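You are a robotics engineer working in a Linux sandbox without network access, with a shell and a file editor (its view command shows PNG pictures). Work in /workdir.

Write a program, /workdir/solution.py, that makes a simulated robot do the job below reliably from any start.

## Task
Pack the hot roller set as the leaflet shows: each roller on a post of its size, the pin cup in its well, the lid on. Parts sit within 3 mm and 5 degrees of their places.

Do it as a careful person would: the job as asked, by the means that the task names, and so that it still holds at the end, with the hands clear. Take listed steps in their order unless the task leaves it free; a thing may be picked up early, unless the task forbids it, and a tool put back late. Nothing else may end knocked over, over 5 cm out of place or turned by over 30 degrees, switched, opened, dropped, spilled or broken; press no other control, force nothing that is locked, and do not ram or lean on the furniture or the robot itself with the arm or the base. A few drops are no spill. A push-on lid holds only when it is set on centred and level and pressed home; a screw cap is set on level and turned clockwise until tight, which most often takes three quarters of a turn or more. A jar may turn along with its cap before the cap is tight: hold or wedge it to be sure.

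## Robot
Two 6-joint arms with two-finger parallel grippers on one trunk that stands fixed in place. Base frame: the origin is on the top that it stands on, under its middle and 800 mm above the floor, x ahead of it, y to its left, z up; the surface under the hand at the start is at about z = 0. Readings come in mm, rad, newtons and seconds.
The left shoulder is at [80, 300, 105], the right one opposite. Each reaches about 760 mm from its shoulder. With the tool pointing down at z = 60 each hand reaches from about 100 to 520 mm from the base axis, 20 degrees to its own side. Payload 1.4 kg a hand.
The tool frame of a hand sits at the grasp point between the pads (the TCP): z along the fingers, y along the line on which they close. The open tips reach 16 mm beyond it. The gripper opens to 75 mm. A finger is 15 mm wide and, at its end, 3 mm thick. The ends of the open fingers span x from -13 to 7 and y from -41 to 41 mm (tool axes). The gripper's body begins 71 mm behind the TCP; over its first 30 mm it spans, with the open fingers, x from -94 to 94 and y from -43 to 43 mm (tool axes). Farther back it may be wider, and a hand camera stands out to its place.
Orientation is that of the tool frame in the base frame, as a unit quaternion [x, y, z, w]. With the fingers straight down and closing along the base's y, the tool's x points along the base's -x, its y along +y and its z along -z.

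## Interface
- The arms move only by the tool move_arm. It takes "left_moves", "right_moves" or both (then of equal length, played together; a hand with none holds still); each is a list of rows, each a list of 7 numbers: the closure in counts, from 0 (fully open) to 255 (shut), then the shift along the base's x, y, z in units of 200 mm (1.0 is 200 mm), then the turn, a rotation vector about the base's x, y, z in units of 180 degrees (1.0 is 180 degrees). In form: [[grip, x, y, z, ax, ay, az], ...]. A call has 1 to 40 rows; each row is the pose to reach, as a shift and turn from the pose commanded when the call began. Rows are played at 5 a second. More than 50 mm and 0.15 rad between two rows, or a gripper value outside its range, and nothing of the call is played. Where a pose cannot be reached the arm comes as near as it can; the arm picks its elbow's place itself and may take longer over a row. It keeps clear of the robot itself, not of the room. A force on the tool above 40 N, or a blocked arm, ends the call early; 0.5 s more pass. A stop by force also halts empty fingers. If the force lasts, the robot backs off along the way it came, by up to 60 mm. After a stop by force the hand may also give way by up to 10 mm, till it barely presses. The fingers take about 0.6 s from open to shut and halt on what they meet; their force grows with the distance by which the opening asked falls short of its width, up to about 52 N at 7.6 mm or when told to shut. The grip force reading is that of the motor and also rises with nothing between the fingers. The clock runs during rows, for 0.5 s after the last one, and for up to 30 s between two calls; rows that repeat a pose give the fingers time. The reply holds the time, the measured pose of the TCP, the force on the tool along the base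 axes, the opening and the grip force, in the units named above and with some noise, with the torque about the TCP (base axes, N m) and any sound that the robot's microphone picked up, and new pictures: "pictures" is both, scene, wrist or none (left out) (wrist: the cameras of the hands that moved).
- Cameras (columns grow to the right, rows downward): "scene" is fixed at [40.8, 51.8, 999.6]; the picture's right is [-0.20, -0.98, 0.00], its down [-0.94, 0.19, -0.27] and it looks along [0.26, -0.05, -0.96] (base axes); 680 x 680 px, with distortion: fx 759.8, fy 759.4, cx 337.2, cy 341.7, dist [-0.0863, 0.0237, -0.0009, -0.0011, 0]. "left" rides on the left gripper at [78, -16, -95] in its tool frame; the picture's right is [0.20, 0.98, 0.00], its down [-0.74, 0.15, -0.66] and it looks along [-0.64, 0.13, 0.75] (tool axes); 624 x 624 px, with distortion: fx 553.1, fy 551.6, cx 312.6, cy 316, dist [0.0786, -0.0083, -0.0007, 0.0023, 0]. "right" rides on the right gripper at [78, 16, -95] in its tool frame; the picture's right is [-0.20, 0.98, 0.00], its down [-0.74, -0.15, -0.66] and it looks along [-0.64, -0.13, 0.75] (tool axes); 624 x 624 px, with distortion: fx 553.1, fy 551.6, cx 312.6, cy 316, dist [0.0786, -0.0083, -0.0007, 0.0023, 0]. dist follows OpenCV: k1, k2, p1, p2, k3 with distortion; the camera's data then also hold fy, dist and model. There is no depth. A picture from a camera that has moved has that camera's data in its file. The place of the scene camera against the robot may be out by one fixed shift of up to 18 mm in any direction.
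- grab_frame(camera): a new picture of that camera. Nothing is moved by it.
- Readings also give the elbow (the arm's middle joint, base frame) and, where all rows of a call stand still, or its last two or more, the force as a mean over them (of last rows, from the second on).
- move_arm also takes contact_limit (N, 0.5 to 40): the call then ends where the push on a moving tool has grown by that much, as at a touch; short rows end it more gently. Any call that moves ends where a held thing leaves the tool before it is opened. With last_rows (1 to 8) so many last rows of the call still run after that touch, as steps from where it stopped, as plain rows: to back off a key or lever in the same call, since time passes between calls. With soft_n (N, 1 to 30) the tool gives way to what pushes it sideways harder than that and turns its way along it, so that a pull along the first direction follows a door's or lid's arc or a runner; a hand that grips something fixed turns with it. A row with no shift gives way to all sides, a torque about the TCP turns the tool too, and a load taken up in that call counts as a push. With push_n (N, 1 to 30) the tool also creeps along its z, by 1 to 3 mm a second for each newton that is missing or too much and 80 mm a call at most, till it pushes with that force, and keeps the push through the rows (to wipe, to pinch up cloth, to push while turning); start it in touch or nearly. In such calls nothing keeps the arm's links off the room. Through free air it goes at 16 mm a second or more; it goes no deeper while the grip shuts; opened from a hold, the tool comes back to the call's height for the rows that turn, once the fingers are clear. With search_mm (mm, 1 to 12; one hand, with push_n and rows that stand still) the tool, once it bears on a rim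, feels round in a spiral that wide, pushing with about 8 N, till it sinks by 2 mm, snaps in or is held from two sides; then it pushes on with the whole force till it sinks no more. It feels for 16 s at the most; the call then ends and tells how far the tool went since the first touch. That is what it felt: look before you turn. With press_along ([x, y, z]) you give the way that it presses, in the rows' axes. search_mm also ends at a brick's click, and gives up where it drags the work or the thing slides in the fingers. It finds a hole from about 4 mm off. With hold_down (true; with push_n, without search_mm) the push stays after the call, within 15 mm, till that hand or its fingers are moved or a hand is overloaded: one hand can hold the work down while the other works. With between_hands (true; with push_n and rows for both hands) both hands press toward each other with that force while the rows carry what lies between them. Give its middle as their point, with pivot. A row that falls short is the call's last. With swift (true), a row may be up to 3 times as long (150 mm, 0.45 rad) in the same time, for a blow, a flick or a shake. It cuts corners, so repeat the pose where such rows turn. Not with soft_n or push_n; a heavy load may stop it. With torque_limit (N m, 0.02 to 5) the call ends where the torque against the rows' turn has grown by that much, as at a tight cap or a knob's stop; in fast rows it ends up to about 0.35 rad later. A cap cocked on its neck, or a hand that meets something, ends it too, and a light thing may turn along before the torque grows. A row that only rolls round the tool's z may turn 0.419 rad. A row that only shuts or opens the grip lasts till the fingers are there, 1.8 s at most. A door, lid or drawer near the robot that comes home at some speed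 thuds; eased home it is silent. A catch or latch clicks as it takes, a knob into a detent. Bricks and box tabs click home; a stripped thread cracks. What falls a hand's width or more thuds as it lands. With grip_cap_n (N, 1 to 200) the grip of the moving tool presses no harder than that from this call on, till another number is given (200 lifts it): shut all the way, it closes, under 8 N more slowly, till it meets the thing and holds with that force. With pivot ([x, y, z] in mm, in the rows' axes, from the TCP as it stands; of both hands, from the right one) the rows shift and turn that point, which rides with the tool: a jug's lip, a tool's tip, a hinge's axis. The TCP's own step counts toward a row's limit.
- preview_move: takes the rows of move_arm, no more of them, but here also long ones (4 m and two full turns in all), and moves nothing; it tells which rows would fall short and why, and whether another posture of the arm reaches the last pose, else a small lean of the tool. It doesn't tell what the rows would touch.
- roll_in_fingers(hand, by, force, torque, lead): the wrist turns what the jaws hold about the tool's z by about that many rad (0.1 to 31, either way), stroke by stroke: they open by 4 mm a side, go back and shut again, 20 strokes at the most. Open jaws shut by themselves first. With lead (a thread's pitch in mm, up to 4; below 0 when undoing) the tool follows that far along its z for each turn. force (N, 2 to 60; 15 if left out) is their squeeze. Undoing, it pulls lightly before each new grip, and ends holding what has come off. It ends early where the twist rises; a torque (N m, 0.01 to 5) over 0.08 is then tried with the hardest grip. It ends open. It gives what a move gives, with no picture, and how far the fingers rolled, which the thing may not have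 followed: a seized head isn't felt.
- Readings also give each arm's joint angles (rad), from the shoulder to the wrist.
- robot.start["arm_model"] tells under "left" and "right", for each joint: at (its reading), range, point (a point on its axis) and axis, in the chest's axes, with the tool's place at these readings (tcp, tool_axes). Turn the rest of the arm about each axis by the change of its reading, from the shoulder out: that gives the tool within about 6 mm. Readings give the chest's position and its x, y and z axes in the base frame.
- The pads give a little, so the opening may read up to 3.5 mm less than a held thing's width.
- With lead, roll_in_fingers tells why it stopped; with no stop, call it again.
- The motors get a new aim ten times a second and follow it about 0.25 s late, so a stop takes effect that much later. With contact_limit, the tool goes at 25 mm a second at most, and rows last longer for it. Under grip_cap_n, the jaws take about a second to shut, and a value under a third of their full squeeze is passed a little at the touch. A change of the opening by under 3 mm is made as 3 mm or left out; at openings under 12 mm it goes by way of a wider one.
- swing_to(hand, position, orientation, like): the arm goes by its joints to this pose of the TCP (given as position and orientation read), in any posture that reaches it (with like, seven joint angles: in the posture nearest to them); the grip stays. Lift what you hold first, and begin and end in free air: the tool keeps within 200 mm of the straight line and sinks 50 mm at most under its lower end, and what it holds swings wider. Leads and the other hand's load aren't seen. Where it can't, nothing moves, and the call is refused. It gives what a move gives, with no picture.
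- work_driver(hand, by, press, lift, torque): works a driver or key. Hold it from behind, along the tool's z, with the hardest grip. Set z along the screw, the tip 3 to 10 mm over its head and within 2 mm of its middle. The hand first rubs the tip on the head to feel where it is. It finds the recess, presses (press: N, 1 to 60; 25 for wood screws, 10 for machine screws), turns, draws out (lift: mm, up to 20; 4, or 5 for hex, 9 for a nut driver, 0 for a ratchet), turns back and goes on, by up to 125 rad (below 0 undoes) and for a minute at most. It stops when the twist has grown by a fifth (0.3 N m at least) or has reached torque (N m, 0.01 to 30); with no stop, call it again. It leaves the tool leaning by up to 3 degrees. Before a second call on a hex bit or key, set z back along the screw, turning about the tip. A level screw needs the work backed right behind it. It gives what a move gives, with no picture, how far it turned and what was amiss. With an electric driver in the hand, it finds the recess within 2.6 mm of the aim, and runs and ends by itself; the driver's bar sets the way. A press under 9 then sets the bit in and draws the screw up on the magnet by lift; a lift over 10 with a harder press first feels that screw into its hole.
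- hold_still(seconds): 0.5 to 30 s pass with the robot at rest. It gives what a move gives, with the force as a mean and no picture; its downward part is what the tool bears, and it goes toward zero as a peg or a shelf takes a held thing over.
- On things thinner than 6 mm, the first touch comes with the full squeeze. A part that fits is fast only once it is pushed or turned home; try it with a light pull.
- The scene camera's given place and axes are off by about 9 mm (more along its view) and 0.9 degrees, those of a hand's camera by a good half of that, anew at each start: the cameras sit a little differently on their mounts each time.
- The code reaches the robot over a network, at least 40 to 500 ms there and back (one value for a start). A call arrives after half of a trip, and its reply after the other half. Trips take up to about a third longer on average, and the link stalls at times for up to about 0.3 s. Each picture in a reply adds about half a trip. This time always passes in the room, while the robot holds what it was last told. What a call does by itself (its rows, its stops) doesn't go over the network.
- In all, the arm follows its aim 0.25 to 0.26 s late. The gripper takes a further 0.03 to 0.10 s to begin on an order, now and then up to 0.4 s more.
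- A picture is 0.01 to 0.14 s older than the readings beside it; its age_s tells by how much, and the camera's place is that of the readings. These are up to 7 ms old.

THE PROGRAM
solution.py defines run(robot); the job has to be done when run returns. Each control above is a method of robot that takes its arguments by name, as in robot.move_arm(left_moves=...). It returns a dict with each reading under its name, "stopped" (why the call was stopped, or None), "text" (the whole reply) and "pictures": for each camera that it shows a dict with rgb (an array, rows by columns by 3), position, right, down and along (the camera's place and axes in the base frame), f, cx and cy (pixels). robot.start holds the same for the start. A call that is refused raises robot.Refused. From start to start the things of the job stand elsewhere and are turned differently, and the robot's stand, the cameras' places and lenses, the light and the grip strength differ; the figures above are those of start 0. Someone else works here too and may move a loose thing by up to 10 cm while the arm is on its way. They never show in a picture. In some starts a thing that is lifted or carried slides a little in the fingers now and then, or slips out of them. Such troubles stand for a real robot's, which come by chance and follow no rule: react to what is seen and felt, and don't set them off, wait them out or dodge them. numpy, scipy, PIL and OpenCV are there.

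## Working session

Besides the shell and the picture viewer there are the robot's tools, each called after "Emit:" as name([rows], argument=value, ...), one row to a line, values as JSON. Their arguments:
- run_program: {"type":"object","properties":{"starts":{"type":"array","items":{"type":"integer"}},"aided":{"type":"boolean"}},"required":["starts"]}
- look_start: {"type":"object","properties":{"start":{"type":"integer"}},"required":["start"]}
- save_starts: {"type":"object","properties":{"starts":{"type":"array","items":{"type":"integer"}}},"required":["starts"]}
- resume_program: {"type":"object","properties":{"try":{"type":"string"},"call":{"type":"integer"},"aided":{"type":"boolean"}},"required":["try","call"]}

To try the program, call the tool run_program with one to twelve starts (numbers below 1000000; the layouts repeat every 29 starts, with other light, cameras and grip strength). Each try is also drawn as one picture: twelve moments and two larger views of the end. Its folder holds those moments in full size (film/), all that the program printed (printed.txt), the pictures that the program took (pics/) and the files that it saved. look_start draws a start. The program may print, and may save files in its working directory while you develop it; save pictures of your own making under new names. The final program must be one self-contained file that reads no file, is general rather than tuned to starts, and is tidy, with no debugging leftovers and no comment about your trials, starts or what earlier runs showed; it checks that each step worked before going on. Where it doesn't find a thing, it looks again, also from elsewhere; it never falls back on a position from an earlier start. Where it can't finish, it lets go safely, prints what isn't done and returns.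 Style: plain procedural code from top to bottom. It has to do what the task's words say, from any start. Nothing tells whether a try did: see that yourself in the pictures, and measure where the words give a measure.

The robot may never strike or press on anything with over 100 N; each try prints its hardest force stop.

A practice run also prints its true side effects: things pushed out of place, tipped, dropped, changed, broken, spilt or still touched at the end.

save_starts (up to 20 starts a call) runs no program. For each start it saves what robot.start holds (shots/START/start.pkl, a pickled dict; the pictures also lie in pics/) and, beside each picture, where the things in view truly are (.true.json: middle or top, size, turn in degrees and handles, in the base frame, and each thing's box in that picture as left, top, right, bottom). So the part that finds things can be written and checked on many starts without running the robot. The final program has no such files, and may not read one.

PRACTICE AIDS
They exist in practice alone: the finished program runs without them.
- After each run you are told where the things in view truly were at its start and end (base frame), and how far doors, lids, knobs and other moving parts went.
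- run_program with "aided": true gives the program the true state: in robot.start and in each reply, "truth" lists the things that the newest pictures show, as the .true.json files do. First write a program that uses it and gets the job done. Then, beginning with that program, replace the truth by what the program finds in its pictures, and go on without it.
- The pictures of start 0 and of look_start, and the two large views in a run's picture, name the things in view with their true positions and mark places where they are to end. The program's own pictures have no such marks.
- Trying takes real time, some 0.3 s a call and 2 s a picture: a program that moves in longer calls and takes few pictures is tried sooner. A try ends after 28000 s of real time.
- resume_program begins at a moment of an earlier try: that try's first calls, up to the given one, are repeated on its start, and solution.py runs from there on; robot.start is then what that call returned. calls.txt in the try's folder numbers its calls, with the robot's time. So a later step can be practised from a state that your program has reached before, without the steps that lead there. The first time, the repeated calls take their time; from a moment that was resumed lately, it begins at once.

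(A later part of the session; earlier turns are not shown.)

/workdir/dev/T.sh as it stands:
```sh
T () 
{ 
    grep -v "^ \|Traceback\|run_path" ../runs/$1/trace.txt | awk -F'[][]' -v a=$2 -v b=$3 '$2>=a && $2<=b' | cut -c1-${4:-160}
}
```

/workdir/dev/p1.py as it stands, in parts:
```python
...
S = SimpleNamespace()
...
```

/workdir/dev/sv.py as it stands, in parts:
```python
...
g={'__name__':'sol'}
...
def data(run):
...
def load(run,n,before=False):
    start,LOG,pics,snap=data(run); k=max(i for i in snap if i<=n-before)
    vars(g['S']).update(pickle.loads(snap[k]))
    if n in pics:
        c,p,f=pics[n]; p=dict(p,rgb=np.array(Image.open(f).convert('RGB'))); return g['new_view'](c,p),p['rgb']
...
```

```bash
cd /workdir/dev; . ./T.sh; T 019_start65 225 250 200 | head -60
```

```text
[225]   glide  [ 291.9 -144.8  157.2] err [-0.3 -0.  -1.8 -0.2  0.4 -0. ] F[ 0.2  0.5 -1.5] w17.7 t531.7
[226] look right ok ce l1 l2 l3 m1 m2 m3 s1 s2 s3 BAD mt:144/.37/.30/-1.0
[226] follow lid True ld:80/.71/.69/.7 right [ 35.8  -0.1  96.6 -20.5  -0.8   0.2]
[226]   settle err [-0.5 -0.3  1.  -0.4  0.  -0. ] sag [ 0.  -0.4 -0.3 -0.4 -0.1 -0. ] F[ 0.2  0.5 -1.5] w17.7 t531.7
[227]   DIP [ 0.8  0.1 -0.5 -0.2 -0.1 -0. ] F[1.5 2.3 0.7] w17.7 t534.7
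[228]   glide PRESS [ 291.9 -145.1  142.6] err [-0.6  0.4  1.3  0.2 -0.2  0.1] F[-0.3  1.   1.2] w17.7 t535.8
[230]   glide  [ 291.9 -145.1  143.6] err [-0.   2.2 -1.1  0.  -0.6  0.3] F[ 0.7  0.2 -2.3] w17.7 t540.0
[231] grip (23.0,) F[ 1.2 -0.1 -0.6] w22.8 t541.1
[233] look right ok mt l1 l2 l3 m2 m3 s1 s2 BAD 
[233] follow lid True ld:118/.68/.63/1.0 case [ 2.   4.8 31.5  0.3 -0.6 90.1]
[233] == seat lid True [None, None]
[235] travel right [ 246.7 -174.3  259.9] err [-1.2 -0.1  3.2 -0.6 -0.1 -0.7] F[ 0.1  2.  -0.1] w22.8 t553.8
[236] follow large roller 1 False l1:117/.53/.49/.6 case [ 43.8  30.1  44.1   0.1  -0.1 -40. ]
[236] follow medium roller 2 False m2:107/.43/.40/.6 case [ -4.2  30.1  44.1   0.1  -0.1 -70. ]
[236] stock right camera missing  True packed 7
[236] plan large roller 2 None
[236] SETBACK in advance neither hand can get at what is due: large
[237] grip (30.8,) F[0.1 1.1 0.2] w30.9 t561.9
[238] RECOVERED
[238] plan large roller 2 None
[238] SETBACK in advance neither hand can get at what is due: large
[239] grip (38.9,) F[-0.6  1.  -0.9] w38.8 t567.8
[240] RECOVERED
[240] plan large roller 2 None
[240] SETBACK in advance neither hand can get at what is due: large
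[241] grip (46.8,) F[0.  0.  1.5] w46.9 t576.1
[242] TEXT right hand out of reach, approached as far as the arm can: row 29 (row 29: joint 2 at its end (1 is at the shoulder); short by 4.0 mm and 0.017 rad)
[242] SETBACK in recover out of reach
[243] grip (54.9,) F[-0.8 -1.   0.2] w54.7 t583.9
[244] TEXT right hand out of reach, approached as far as the arm can: row 1 (row 1: joint 2 at its end (1 is at the shoulder); short by 8.0 mm and 0.035 rad)
[244] SETBACK in recover out of reach
[245] grip (62.7,) F[ 1.  -1.4 -0.6] w62.9 t585.8
[246] TEXT right hand out of reach, approached as far as the arm can: row 1 (row 1: joint 2 at its end (1 is at the shoulder); short by 7.0 mm and 0.035 rad)
[246] SETBACK in recover out of reach
[247] grip (70.9,) F[ 0.8 -0.3 -0.8] w70.7 t588.0
[248] TEXT right hand out of reach, approached as far as the arm can: row 1 (row 1: joint 2 at its end (1 is at the shoulder); short by 6.0 mm and 0.035 rad)
[248] SETBACK in recover out of reach
[249] grip (78.7,) F[ 0.1 -0.5  0.1] w74.8 t590.2
[250] TEXT right hand out of reach, approached as far as the arm can: row 1 (row 1: joint 2 at its end (1 is at the shoulder); short by 7.0 mm and 0.035 rad)
[250] SETBACK in recover out of reach
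```

```bash
cd /workdir/dev; python3 sv.py 019_start65:226 233 236 019_start42x:1 2>/dev/null; python3 sv.py 019_start65:226 233 236 219;  cat > /tmp/e.py <<'EOF'
import sys; sys.path.insert(0,'/workdir/dev')
from sv import *
G=g['SimpleNamespace'](**g); S=G.S
for k in (235,236):
    load('019_start65',k)
    for n in ('large roller 2','medium roller 3','cup','lid'): print(n,g['tw'](S.frames[n].pose))
EOF
python3 /tmp/e.py; . ./T.sh; T 019_start65 214 226 | grep follow
```

```text
large roller 2 [ 43.89 -25.32  44.04  -0.01  -0.21 -30.  ]
medium roller 3 [-4.24 85.12 44.15  0.1  -0.12  0.  ]
cup [  0.37 -83.83  43.77  -0.33  -0.26  -0.04]
lid [ 1.96  4.85 31.45  0.28 -0.63 90.09]
large roller 2 [ 55.02 -25.45  41.4    2.46  -9.37 -29.92]
medium roller 3 [  5.47 101.37  50.6   16.05  -9.56   0.02]
cup [  2.12 -81.59  47.47   1.1   -3.01   0.5 ]
lid [ 1.29  2.68 31.95  0.22 -1.97 90.39]
[217] follow lid True ld:118/.76/.72/.2 None [ 292.5 -409.9    4.6   -0.3   -0.1   -0.4]
[222] follow lid True ld:80/.68/.66/.7 right [ 36.    0.3  96.3 -20.4  -1.    0.2]
[224] follow lid True ld:80/.67/.61/.8 right [ 36.1  -0.1  96.4 -20.5  -0.8   0.2]
[226] follow lid True ld:80/.71/.69/.7 right [ 35.8  -0.1  96.6 -20.5  -0.8   0.2]Traceback (most recent call last):
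  File "/workdir/dev/sv.py", line 26, in <module>
    v,rgb=load(run,int(a),'-b' in sys.argv); ims.append(g['overlay'](v,rgb) if '-r' not in sys.argv else rgb); lab.append(f'{run}:{a}')
    ^^^^^
TypeError: cannot unpack non-iterable NoneType object
```

View /tmp/a.png

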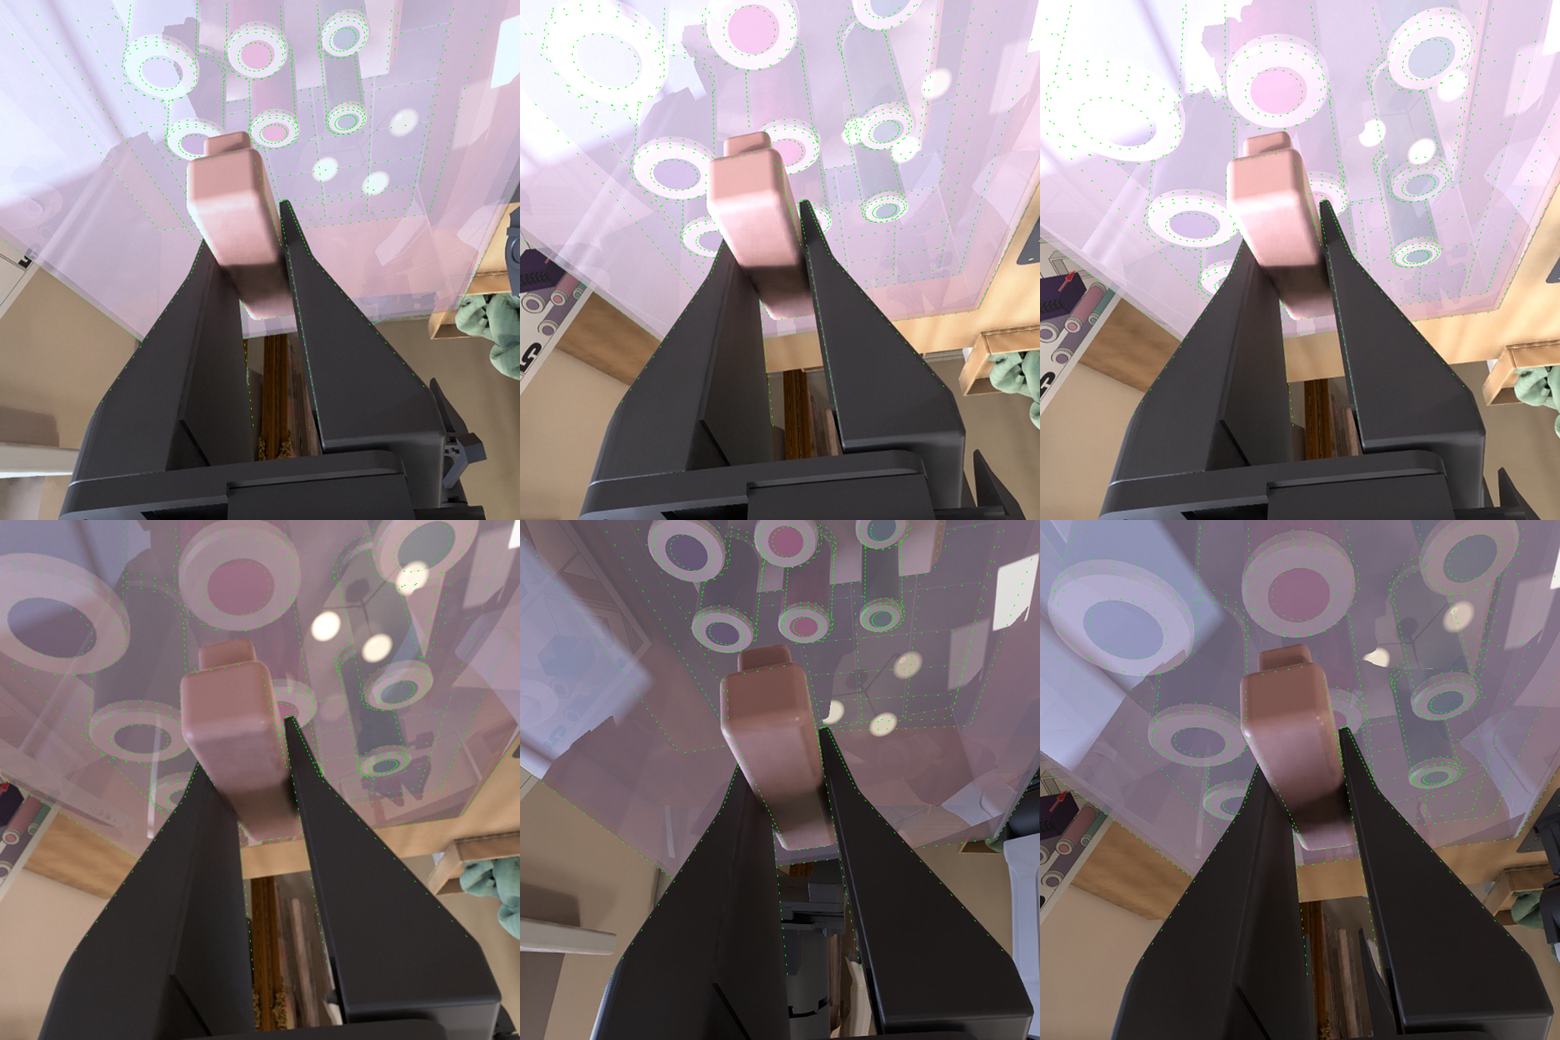

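```bash
cd /workdir/dev; python3 sv.py 019_start65:217 226 233 236
```

```text
(no output)
```

View /tmp/a.png

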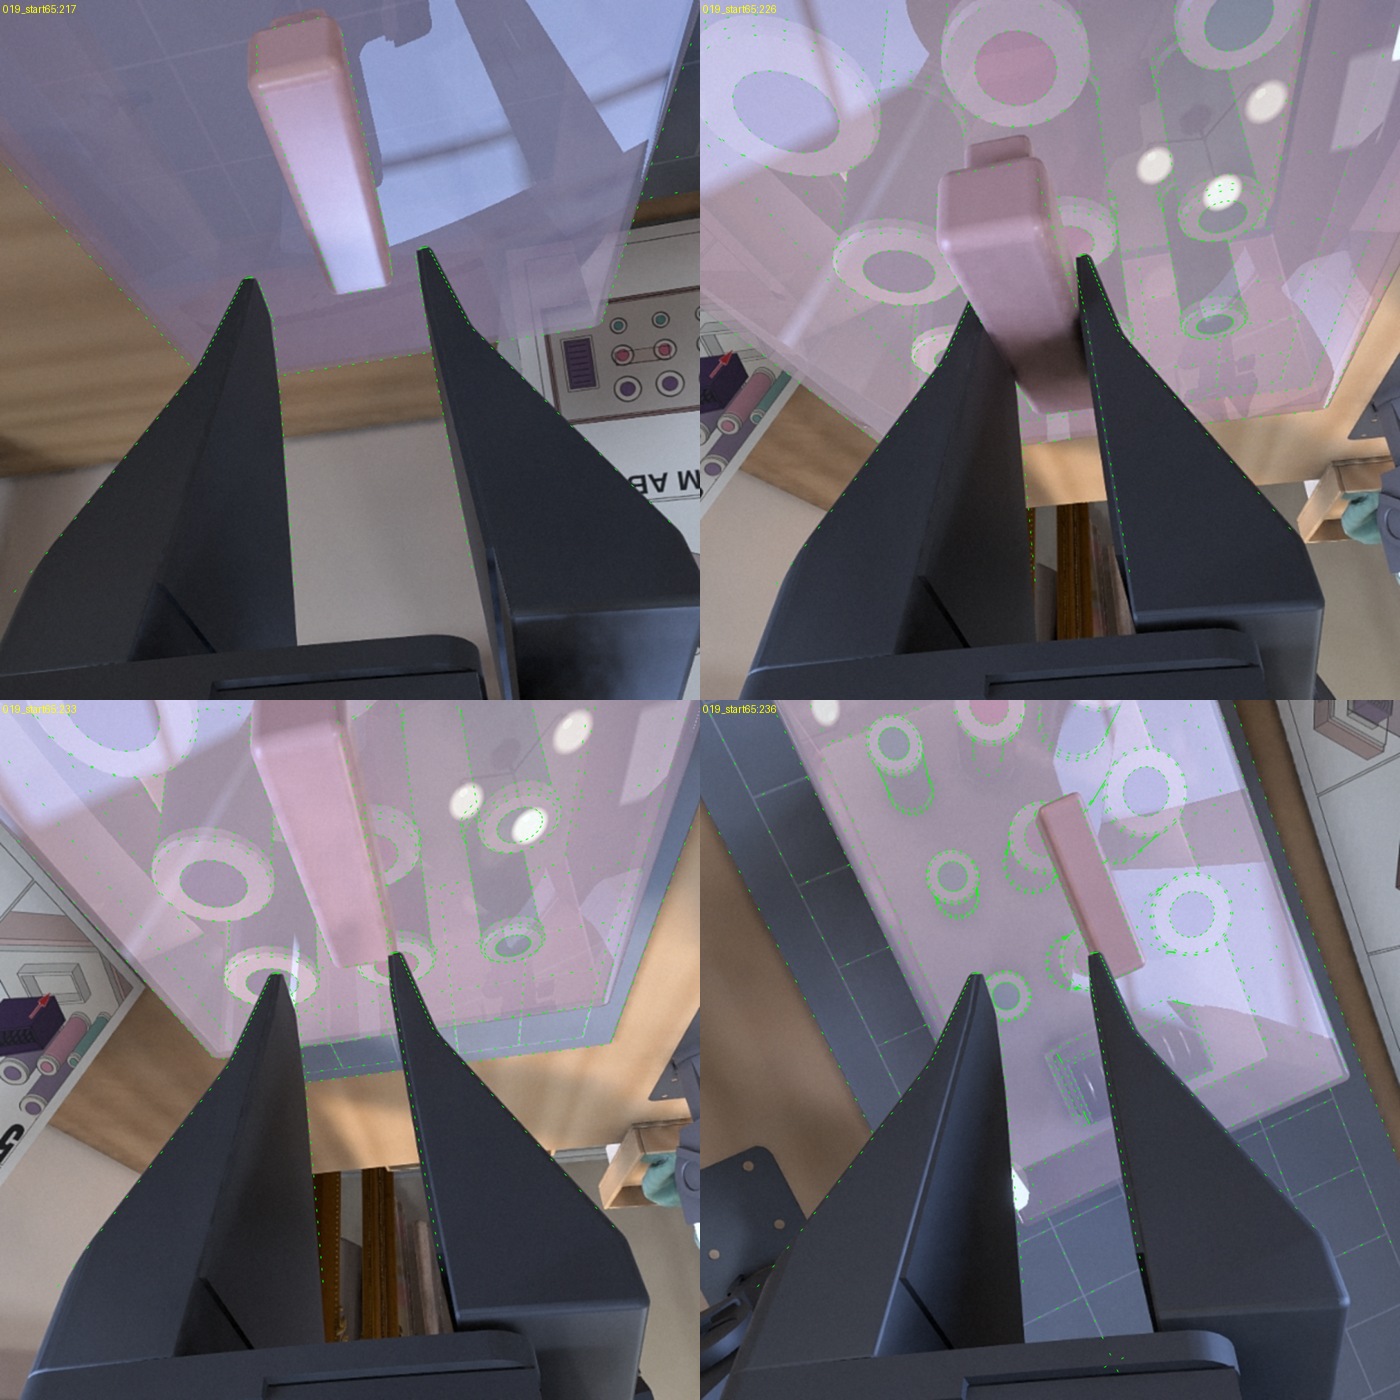

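```bash
cd /workdir/dev; . ./T.sh; grep -B5 -A14 "STOPPED" ../runs/019_start67/trace.txt | cut -c1-170; echo ...; T 019_start67 245 345 140 | grep "DIP\|follow lid\|SETB\|==\|plan"
```

```text
[182]   glide  [177.1  16.2  38. ] err [-0.5 -0.1  1.5  0.2 -0.   0.2] F[ 0.9  0.4 -0.2] w51.7 t455.8
[182]   settle err [-0.5 -0.1  1.5  0.  -0.2 -0.2] sag [-0.1 -0.1  0.1 -0.2  0.1 -0.2] F[ 0.9  0.4 -0.2] w51.7 t455.8
[183] grip (0, 18) F[-0.8 -0.1  0.1] w33.7 t457.8
[184]   glide  [176.7  16.6  64.8] err [ 0.   0.3 -3.  -0.   0.1 -0.2] F[ 0.1  1.9 -1. ] w33.6 t459.8
[184] == take cup None [None, 'cup']
[185] STOPPED stopped in row 28 (right hand): the held thing left the tool; the commanded pose is now the measured one
[185] TEXT stopped in row 28 (right hand): the held thing left the tool; the commanded pose is now the measured one
[185] SETBACK in travel stopped in row 28 (right hand): the held thing left the tool; the commanded pose is now the measured one
[186] grip (8.0,) F[-0.5  0.5 -0.1] w8.0 t468.7
[187] RECOVERED
[188] travel right [ 195.2 -176.7  276.5] err [-2.6 -0.9  1.7 -0.6  0.1 -0.4] F[ 0.2 -1.9 -2.2] w8.0 t476.9
[189] stock right camera missing  True packed 10
[189] SEARCHED
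[190] travel right [268.1 -86.6 267.5] err [ 2.4 -0.4 -3.9  0.1 -0.2  0.2] F[ 0.1 -0.3 -1.3] w8.0 t480.4
[191] stock right camera missing  True packed 9
[191] plan medium roller 1 [298.5 -19.1  48.3] right cost 1.3 gap 9 pitch 15 None
[192] travel right [295.7 -21.4 138.2] err [-0.4 -0.9 -0.8  0.2  0.3  0.4] F[-0.3 -2.3 -1.8] w47.0 t487.0
[193] look right ok l1 l2 l3 m2 m3 s1 BAD 
[193] follow medium roller 1 True m1:115/.76/.73/.9 case [-3.8 30.4 44.1  0.  -0.6 10. ]
[193] == take medium roller 1 None [None, None]
...
[252]   DIP [-5.1  3.3  6.9 -0.2  0.4 -0.2] F[1.3 0.7 4.5] w17.6 t589.7
[254] follow lid True ld:93/.60/.55/1.0 right [ 41.6   2.7  92.8 -22.7  -1.8  -1.9]
[263]   DIP [-6.5  4.5  3.3  0.4  0.9 -1. ] F[1.2 1.4 3.3] w17.6 t605.0
[265] follow lid True ld:93/.58/.53/1.0 right [ 42.2   2.6  92.6 -23.2  -1.6  -2. ]
[274]   DIP [-3.3  3.5  7.   0.1  0.1 -0.3] F[-0.1  1.6  3.9] w17.6 t620.1
[276] follow lid True ld:93/.61/.55/1.0 right [ 42.5   2.6  92.3 -23.4  -1.6  -2. ]
[285]   DIP [-3.5  6.3  4.2  0.8  0.4 -0.9] F[2.7 2.5 3.6] w17.6 t635.2
[287] follow lid True ld:93/.59/.52/1.0 right [ 42.7   2.7  92.3 -23.6  -1.7  -2. ]
[296]   DIP [-4.8  1.6  6.9 -0.3  0.5 -0.3] F[0.2 0.  4. ] w17.6 t650.3
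[296] SETBACK in seat the lid does not go in
[299] follow lid True ld:93/.59/.54/1.0 right [ 44.1   2.6  91.4 -24.2  -1.7  -2.2]
[301] follow lid True ld:93/.62/.59/1.0 right [ 44.4   2.8  91.2 -24.2  -1.7  -2.3]
[303] follow lid True ld:93/.58/.52/1.0 right [ 44.2   2.6  91.4 -24.2  -1.6  -2.1]
[312]   DIP [ 5.4 -1.9 11.3 -1.  -1.8  0.1] F[2.3 2.6 6.1] w17.6 t672.9
[314] follow lid True ld:98/.62/.56/1.0 right [ 48.1   3.   89.5 -27.1  -1.8  -1.4]
[323]   DIP [ 2.8 -2.  10.3 -0.9 -1.1 -0.2] F[3.1 2.6 5.6] w17.6 t687.8
[325] follow lid True ld:93/.56/.50/1.0 right [ 51.1   2.5  88.2 -29.   -1.5  -1.4]
[333]   DIP [ 2.7 -1.8 10.4 -1.1 -1.2 -0.3] F[2.2 1.9 4.9] w17.6 t701.2
[335] follow lid True ld:97/.58/.50/1.0 right [ 53.6   2.3  86.6 -30.9  -1.4  -1.4]
[337]   DIP [-1.3  0.9  2.  -0.  -0.  -0.6] F[2.7 2.6 3.2] w17.6 t707.2
[343] follow lid True ld:98/.73/.62/1.0 case [ 0.5  0.6 35.3  0.2  0.7 90. ]
[343] == seat lid True [None, None]
```

```bash
cd /workdir/dev; . ./T.sh; T 019_start67 194 252 150 | grep -v "grip"; python3 - <<'EOF'
from sv import *
start,LOG,pics,snap=data('019_start67'); print([k for k in pics if 185<k<300])
EOF
```

```text
[194] travel right [261.8 -89.8 262.5] err [-1.2 -0.8  1.6 -0.5  0.1 -0.9] F[-2.6 -0.2 -3.2] w47.0 t493.7
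[195] stock right camera missing  True packed 9
[195] plan medium roller 3 [304.6 -77.8  48.9] right cost 1.8 gap 9 pitch 10 None
[196] travel right [297.5 -77.6 138.4] err [ 1.1  1.1  0.7 -0.2  0.   0.4] F[ 0.6 -1.   0.5] w47.0 t499.8
[197] look right ok l1 l2 m1 s2 cp ld BAD 
[197] follow medium roller 3 True m3:109/.80/.78/.8 case [ -2.2 -24.9  43.2   0.1  -0.8 -30. ]
[197] == take medium roller 3 None [None, None]
[198] travel right [243.9 -72.5 271.9] err [-1.6 -0.1 -0.2 -0.1 -0.1 -0.4] F[-1.4  0.3 -0.8] w47.0 t505.3
[199] stock right camera missing  True packed 10
[199] plan lid [ 300.8 -319.4    5.2] right cost 2.0 gap 9 pitch 20 None
[200] travel right [ 300.8 -318.6  145.7] err [-0.8  1.1  1.2  0.1 -0.2  0. ] F[-1.3  0.4  0.3] w35.0 t510.8
[201] look right ok  BAD 
[201] follow lid True ld:109/.77/.72/.6 None [ 301.3 -318.4    5.    -0.5   -0.1    0.2]
[201]   settle err [-0.8 -0.   7.5 -0.1 -0.3 -0.2] sag [-0.1  0.1 -0.1 -0.1 -0.  -0.1] F[-1.3  0.4  0.3] w35.0 t510.8
[202]   glide  [ 301.2 -317.5  105.5] err [-1.   0.1 -0.9  0.   0.5  0.1] F[0.5 0.3 0.3] w35.0 t513.6
[202]   settle err [-1.   0.1 -0.9 -0.   0.4 -0.1] sag [-0.1  0.  -0.1 -0.1 -0.1 -0.1] F[0.5 0.3 0.3] w35.0 t513.6
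[204]   glide  [ 300.2 -317.5  129.1] err [-4.3  0.2 -4.9 -0.1  1.1  0. ] F[-0.9  0.8 -3.3] w17.6 t517.6
[204] == take lid None [None, 'lid']
[205] travel right [291.4 -61.2 238.3] err [-0.8 -1.1 -6.2 -1.   1.1  0.8] F[-0.8 -1.2 -3.6] w17.6 t523.7
[206] look right ok ce mt l2 l3 m1 m2 s1 s3 BAD 
[206] follow lid True ld:86/.64/.63/1.0 right [ 39.5   1.6  93.5 -21.   -0.9  -0.5]
[207] travel right [299.5 -50.2 187.8] err [ 0.1 -1.8 -4.4 -0.6  1.1  0.4] F[ 1.8  1.1 -1.8] w17.6 t526.9
[208] look right ok ce l1 l2 l3 m1 m2 s1 s3 BAD mt:161/.38/.33/-1.0
[208] follow lid True ld:94/.57/.53/1.0 right [ 38.6   2.4  94.4 -20.7  -1.6  -1.5]
[209]   glide  [299.2 -51.1 156. ] err [-0.5 -2.  -0.6 -0.2  0.8  0.5] F[-1.1 -1.3 -1.3] w17.6 t529.5
[210] look right ok l1 l2 l3 m1 m3 s1 s2 s3 BAD mt:114/.46/.41/-1.0
[210] follow lid True ld:90/.61/.56/1.0 right [ 38.6   2.6  94.4 -21.   -1.7  -1.6]
[218]   settle err [-1.7 -3.9  1.6 -1.1  0.5 -0.2] sag [-0.1 -0.4 -0.4 -0.6 -0.3 -0.2] F[ 1.2  1.2 -0.1] w17.6 t540.7
[219]   DIP [-2.5  2.4  3.2 -0.2  0.  -0.8] F[2.2 1.9 4.2] w17.6 t543.4
[220]   glide  [299.1 -51.6 156. ] err [-0.4 -1.1 -4.2 -0.1  0.6  0.6] F[-2.5 -0.1 -3.1] w17.6 t544.9
[221] look right ok l1 l2 l3 m1 m3 s1 s2 s3 BAD mt:111/.43/.36/-1.0
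[221] follow lid True ld:92/.58/.52/1.0 right [ 41.    3.1  93.3 -22.6  -2.   -2. ]
[229]   settle err [-4.7 -3.8 -1.7 -1.   0.4 -0.4] sag [-0.1 -0.4 -0.7 -0.7 -0.3 -0.5] F[ 0.4 -0.1 -0.9] w17.6 t556.7
[230]   DIP [-5.5  4.   6.1 -0.1  0.5 -0.7] F[0.5 1.3 4.9] w17.6 t559.2
[231]   glide  [301.2 -51.6 156. ] err [-4.3 -2.4 -3.2 -0.7  1.   0.7] F[-2.4 -1.2 -3.7] w17.6 t560.6
[232] look right ok l1 l2 l3 m1 m3 s1 s2 s3 BAD mt:115/.40/.32/-1.0
[232] follow lid True ld:95/.59/.54/1.0 right [ 41.    3.1  93.2 -22.5  -1.9  -1.7]
[240]   settle err [-6.3 -3.9 -1.1 -1.   0.8 -0.2] sag [-0.1 -0.4 -0.8 -0.8 -0.4 -0.7] F[-1.  -1.1 -3.6] w17.6 t572.0
[241]   DIP [-5.8  6.6  6.2  0.3  0.5 -0.3] F[0.7 1.9 4.3] w17.6 t574.7
[242]   glide  [297.3 -51.6 155.9] err [-1.1 -1.4 -2.2 -0.5  0.7  0.2] F[ 2.   2.5 -0.7] w17.6 t576.1
[243] look right ok l1 l2 l3 m1 m3 s1 s2 s3 BAD mt:118/.43/.35/-1.0
[243] follow lid True ld:95/.58/.51/1.0 right [ 41.3   2.8  93.2 -22.5  -1.7  -1.7]
[251]   settle err [-2.2 -3.  -0.4 -0.7  0.4 -0.1] sag [-0.1 -0.5 -0.8 -0.9 -0.4 -0.7] F[1.6 1.1 0.3] w17.6 t587.2
[252]   DIP [-5.1  3.3  6.9 -0.2  0.4 -0.2] F[1.3 0.7 4.5] w17.6 t589.7
[189, 191, 193, 195, 197, 199, 201, 206, 208, 210, 221, 232, 243, 254, 265, 276, 287, 299]
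```

```bash
cd /workdir/dev; python3 sv.py 019_start67:201 206 210 191
```

```text
(no output)
```

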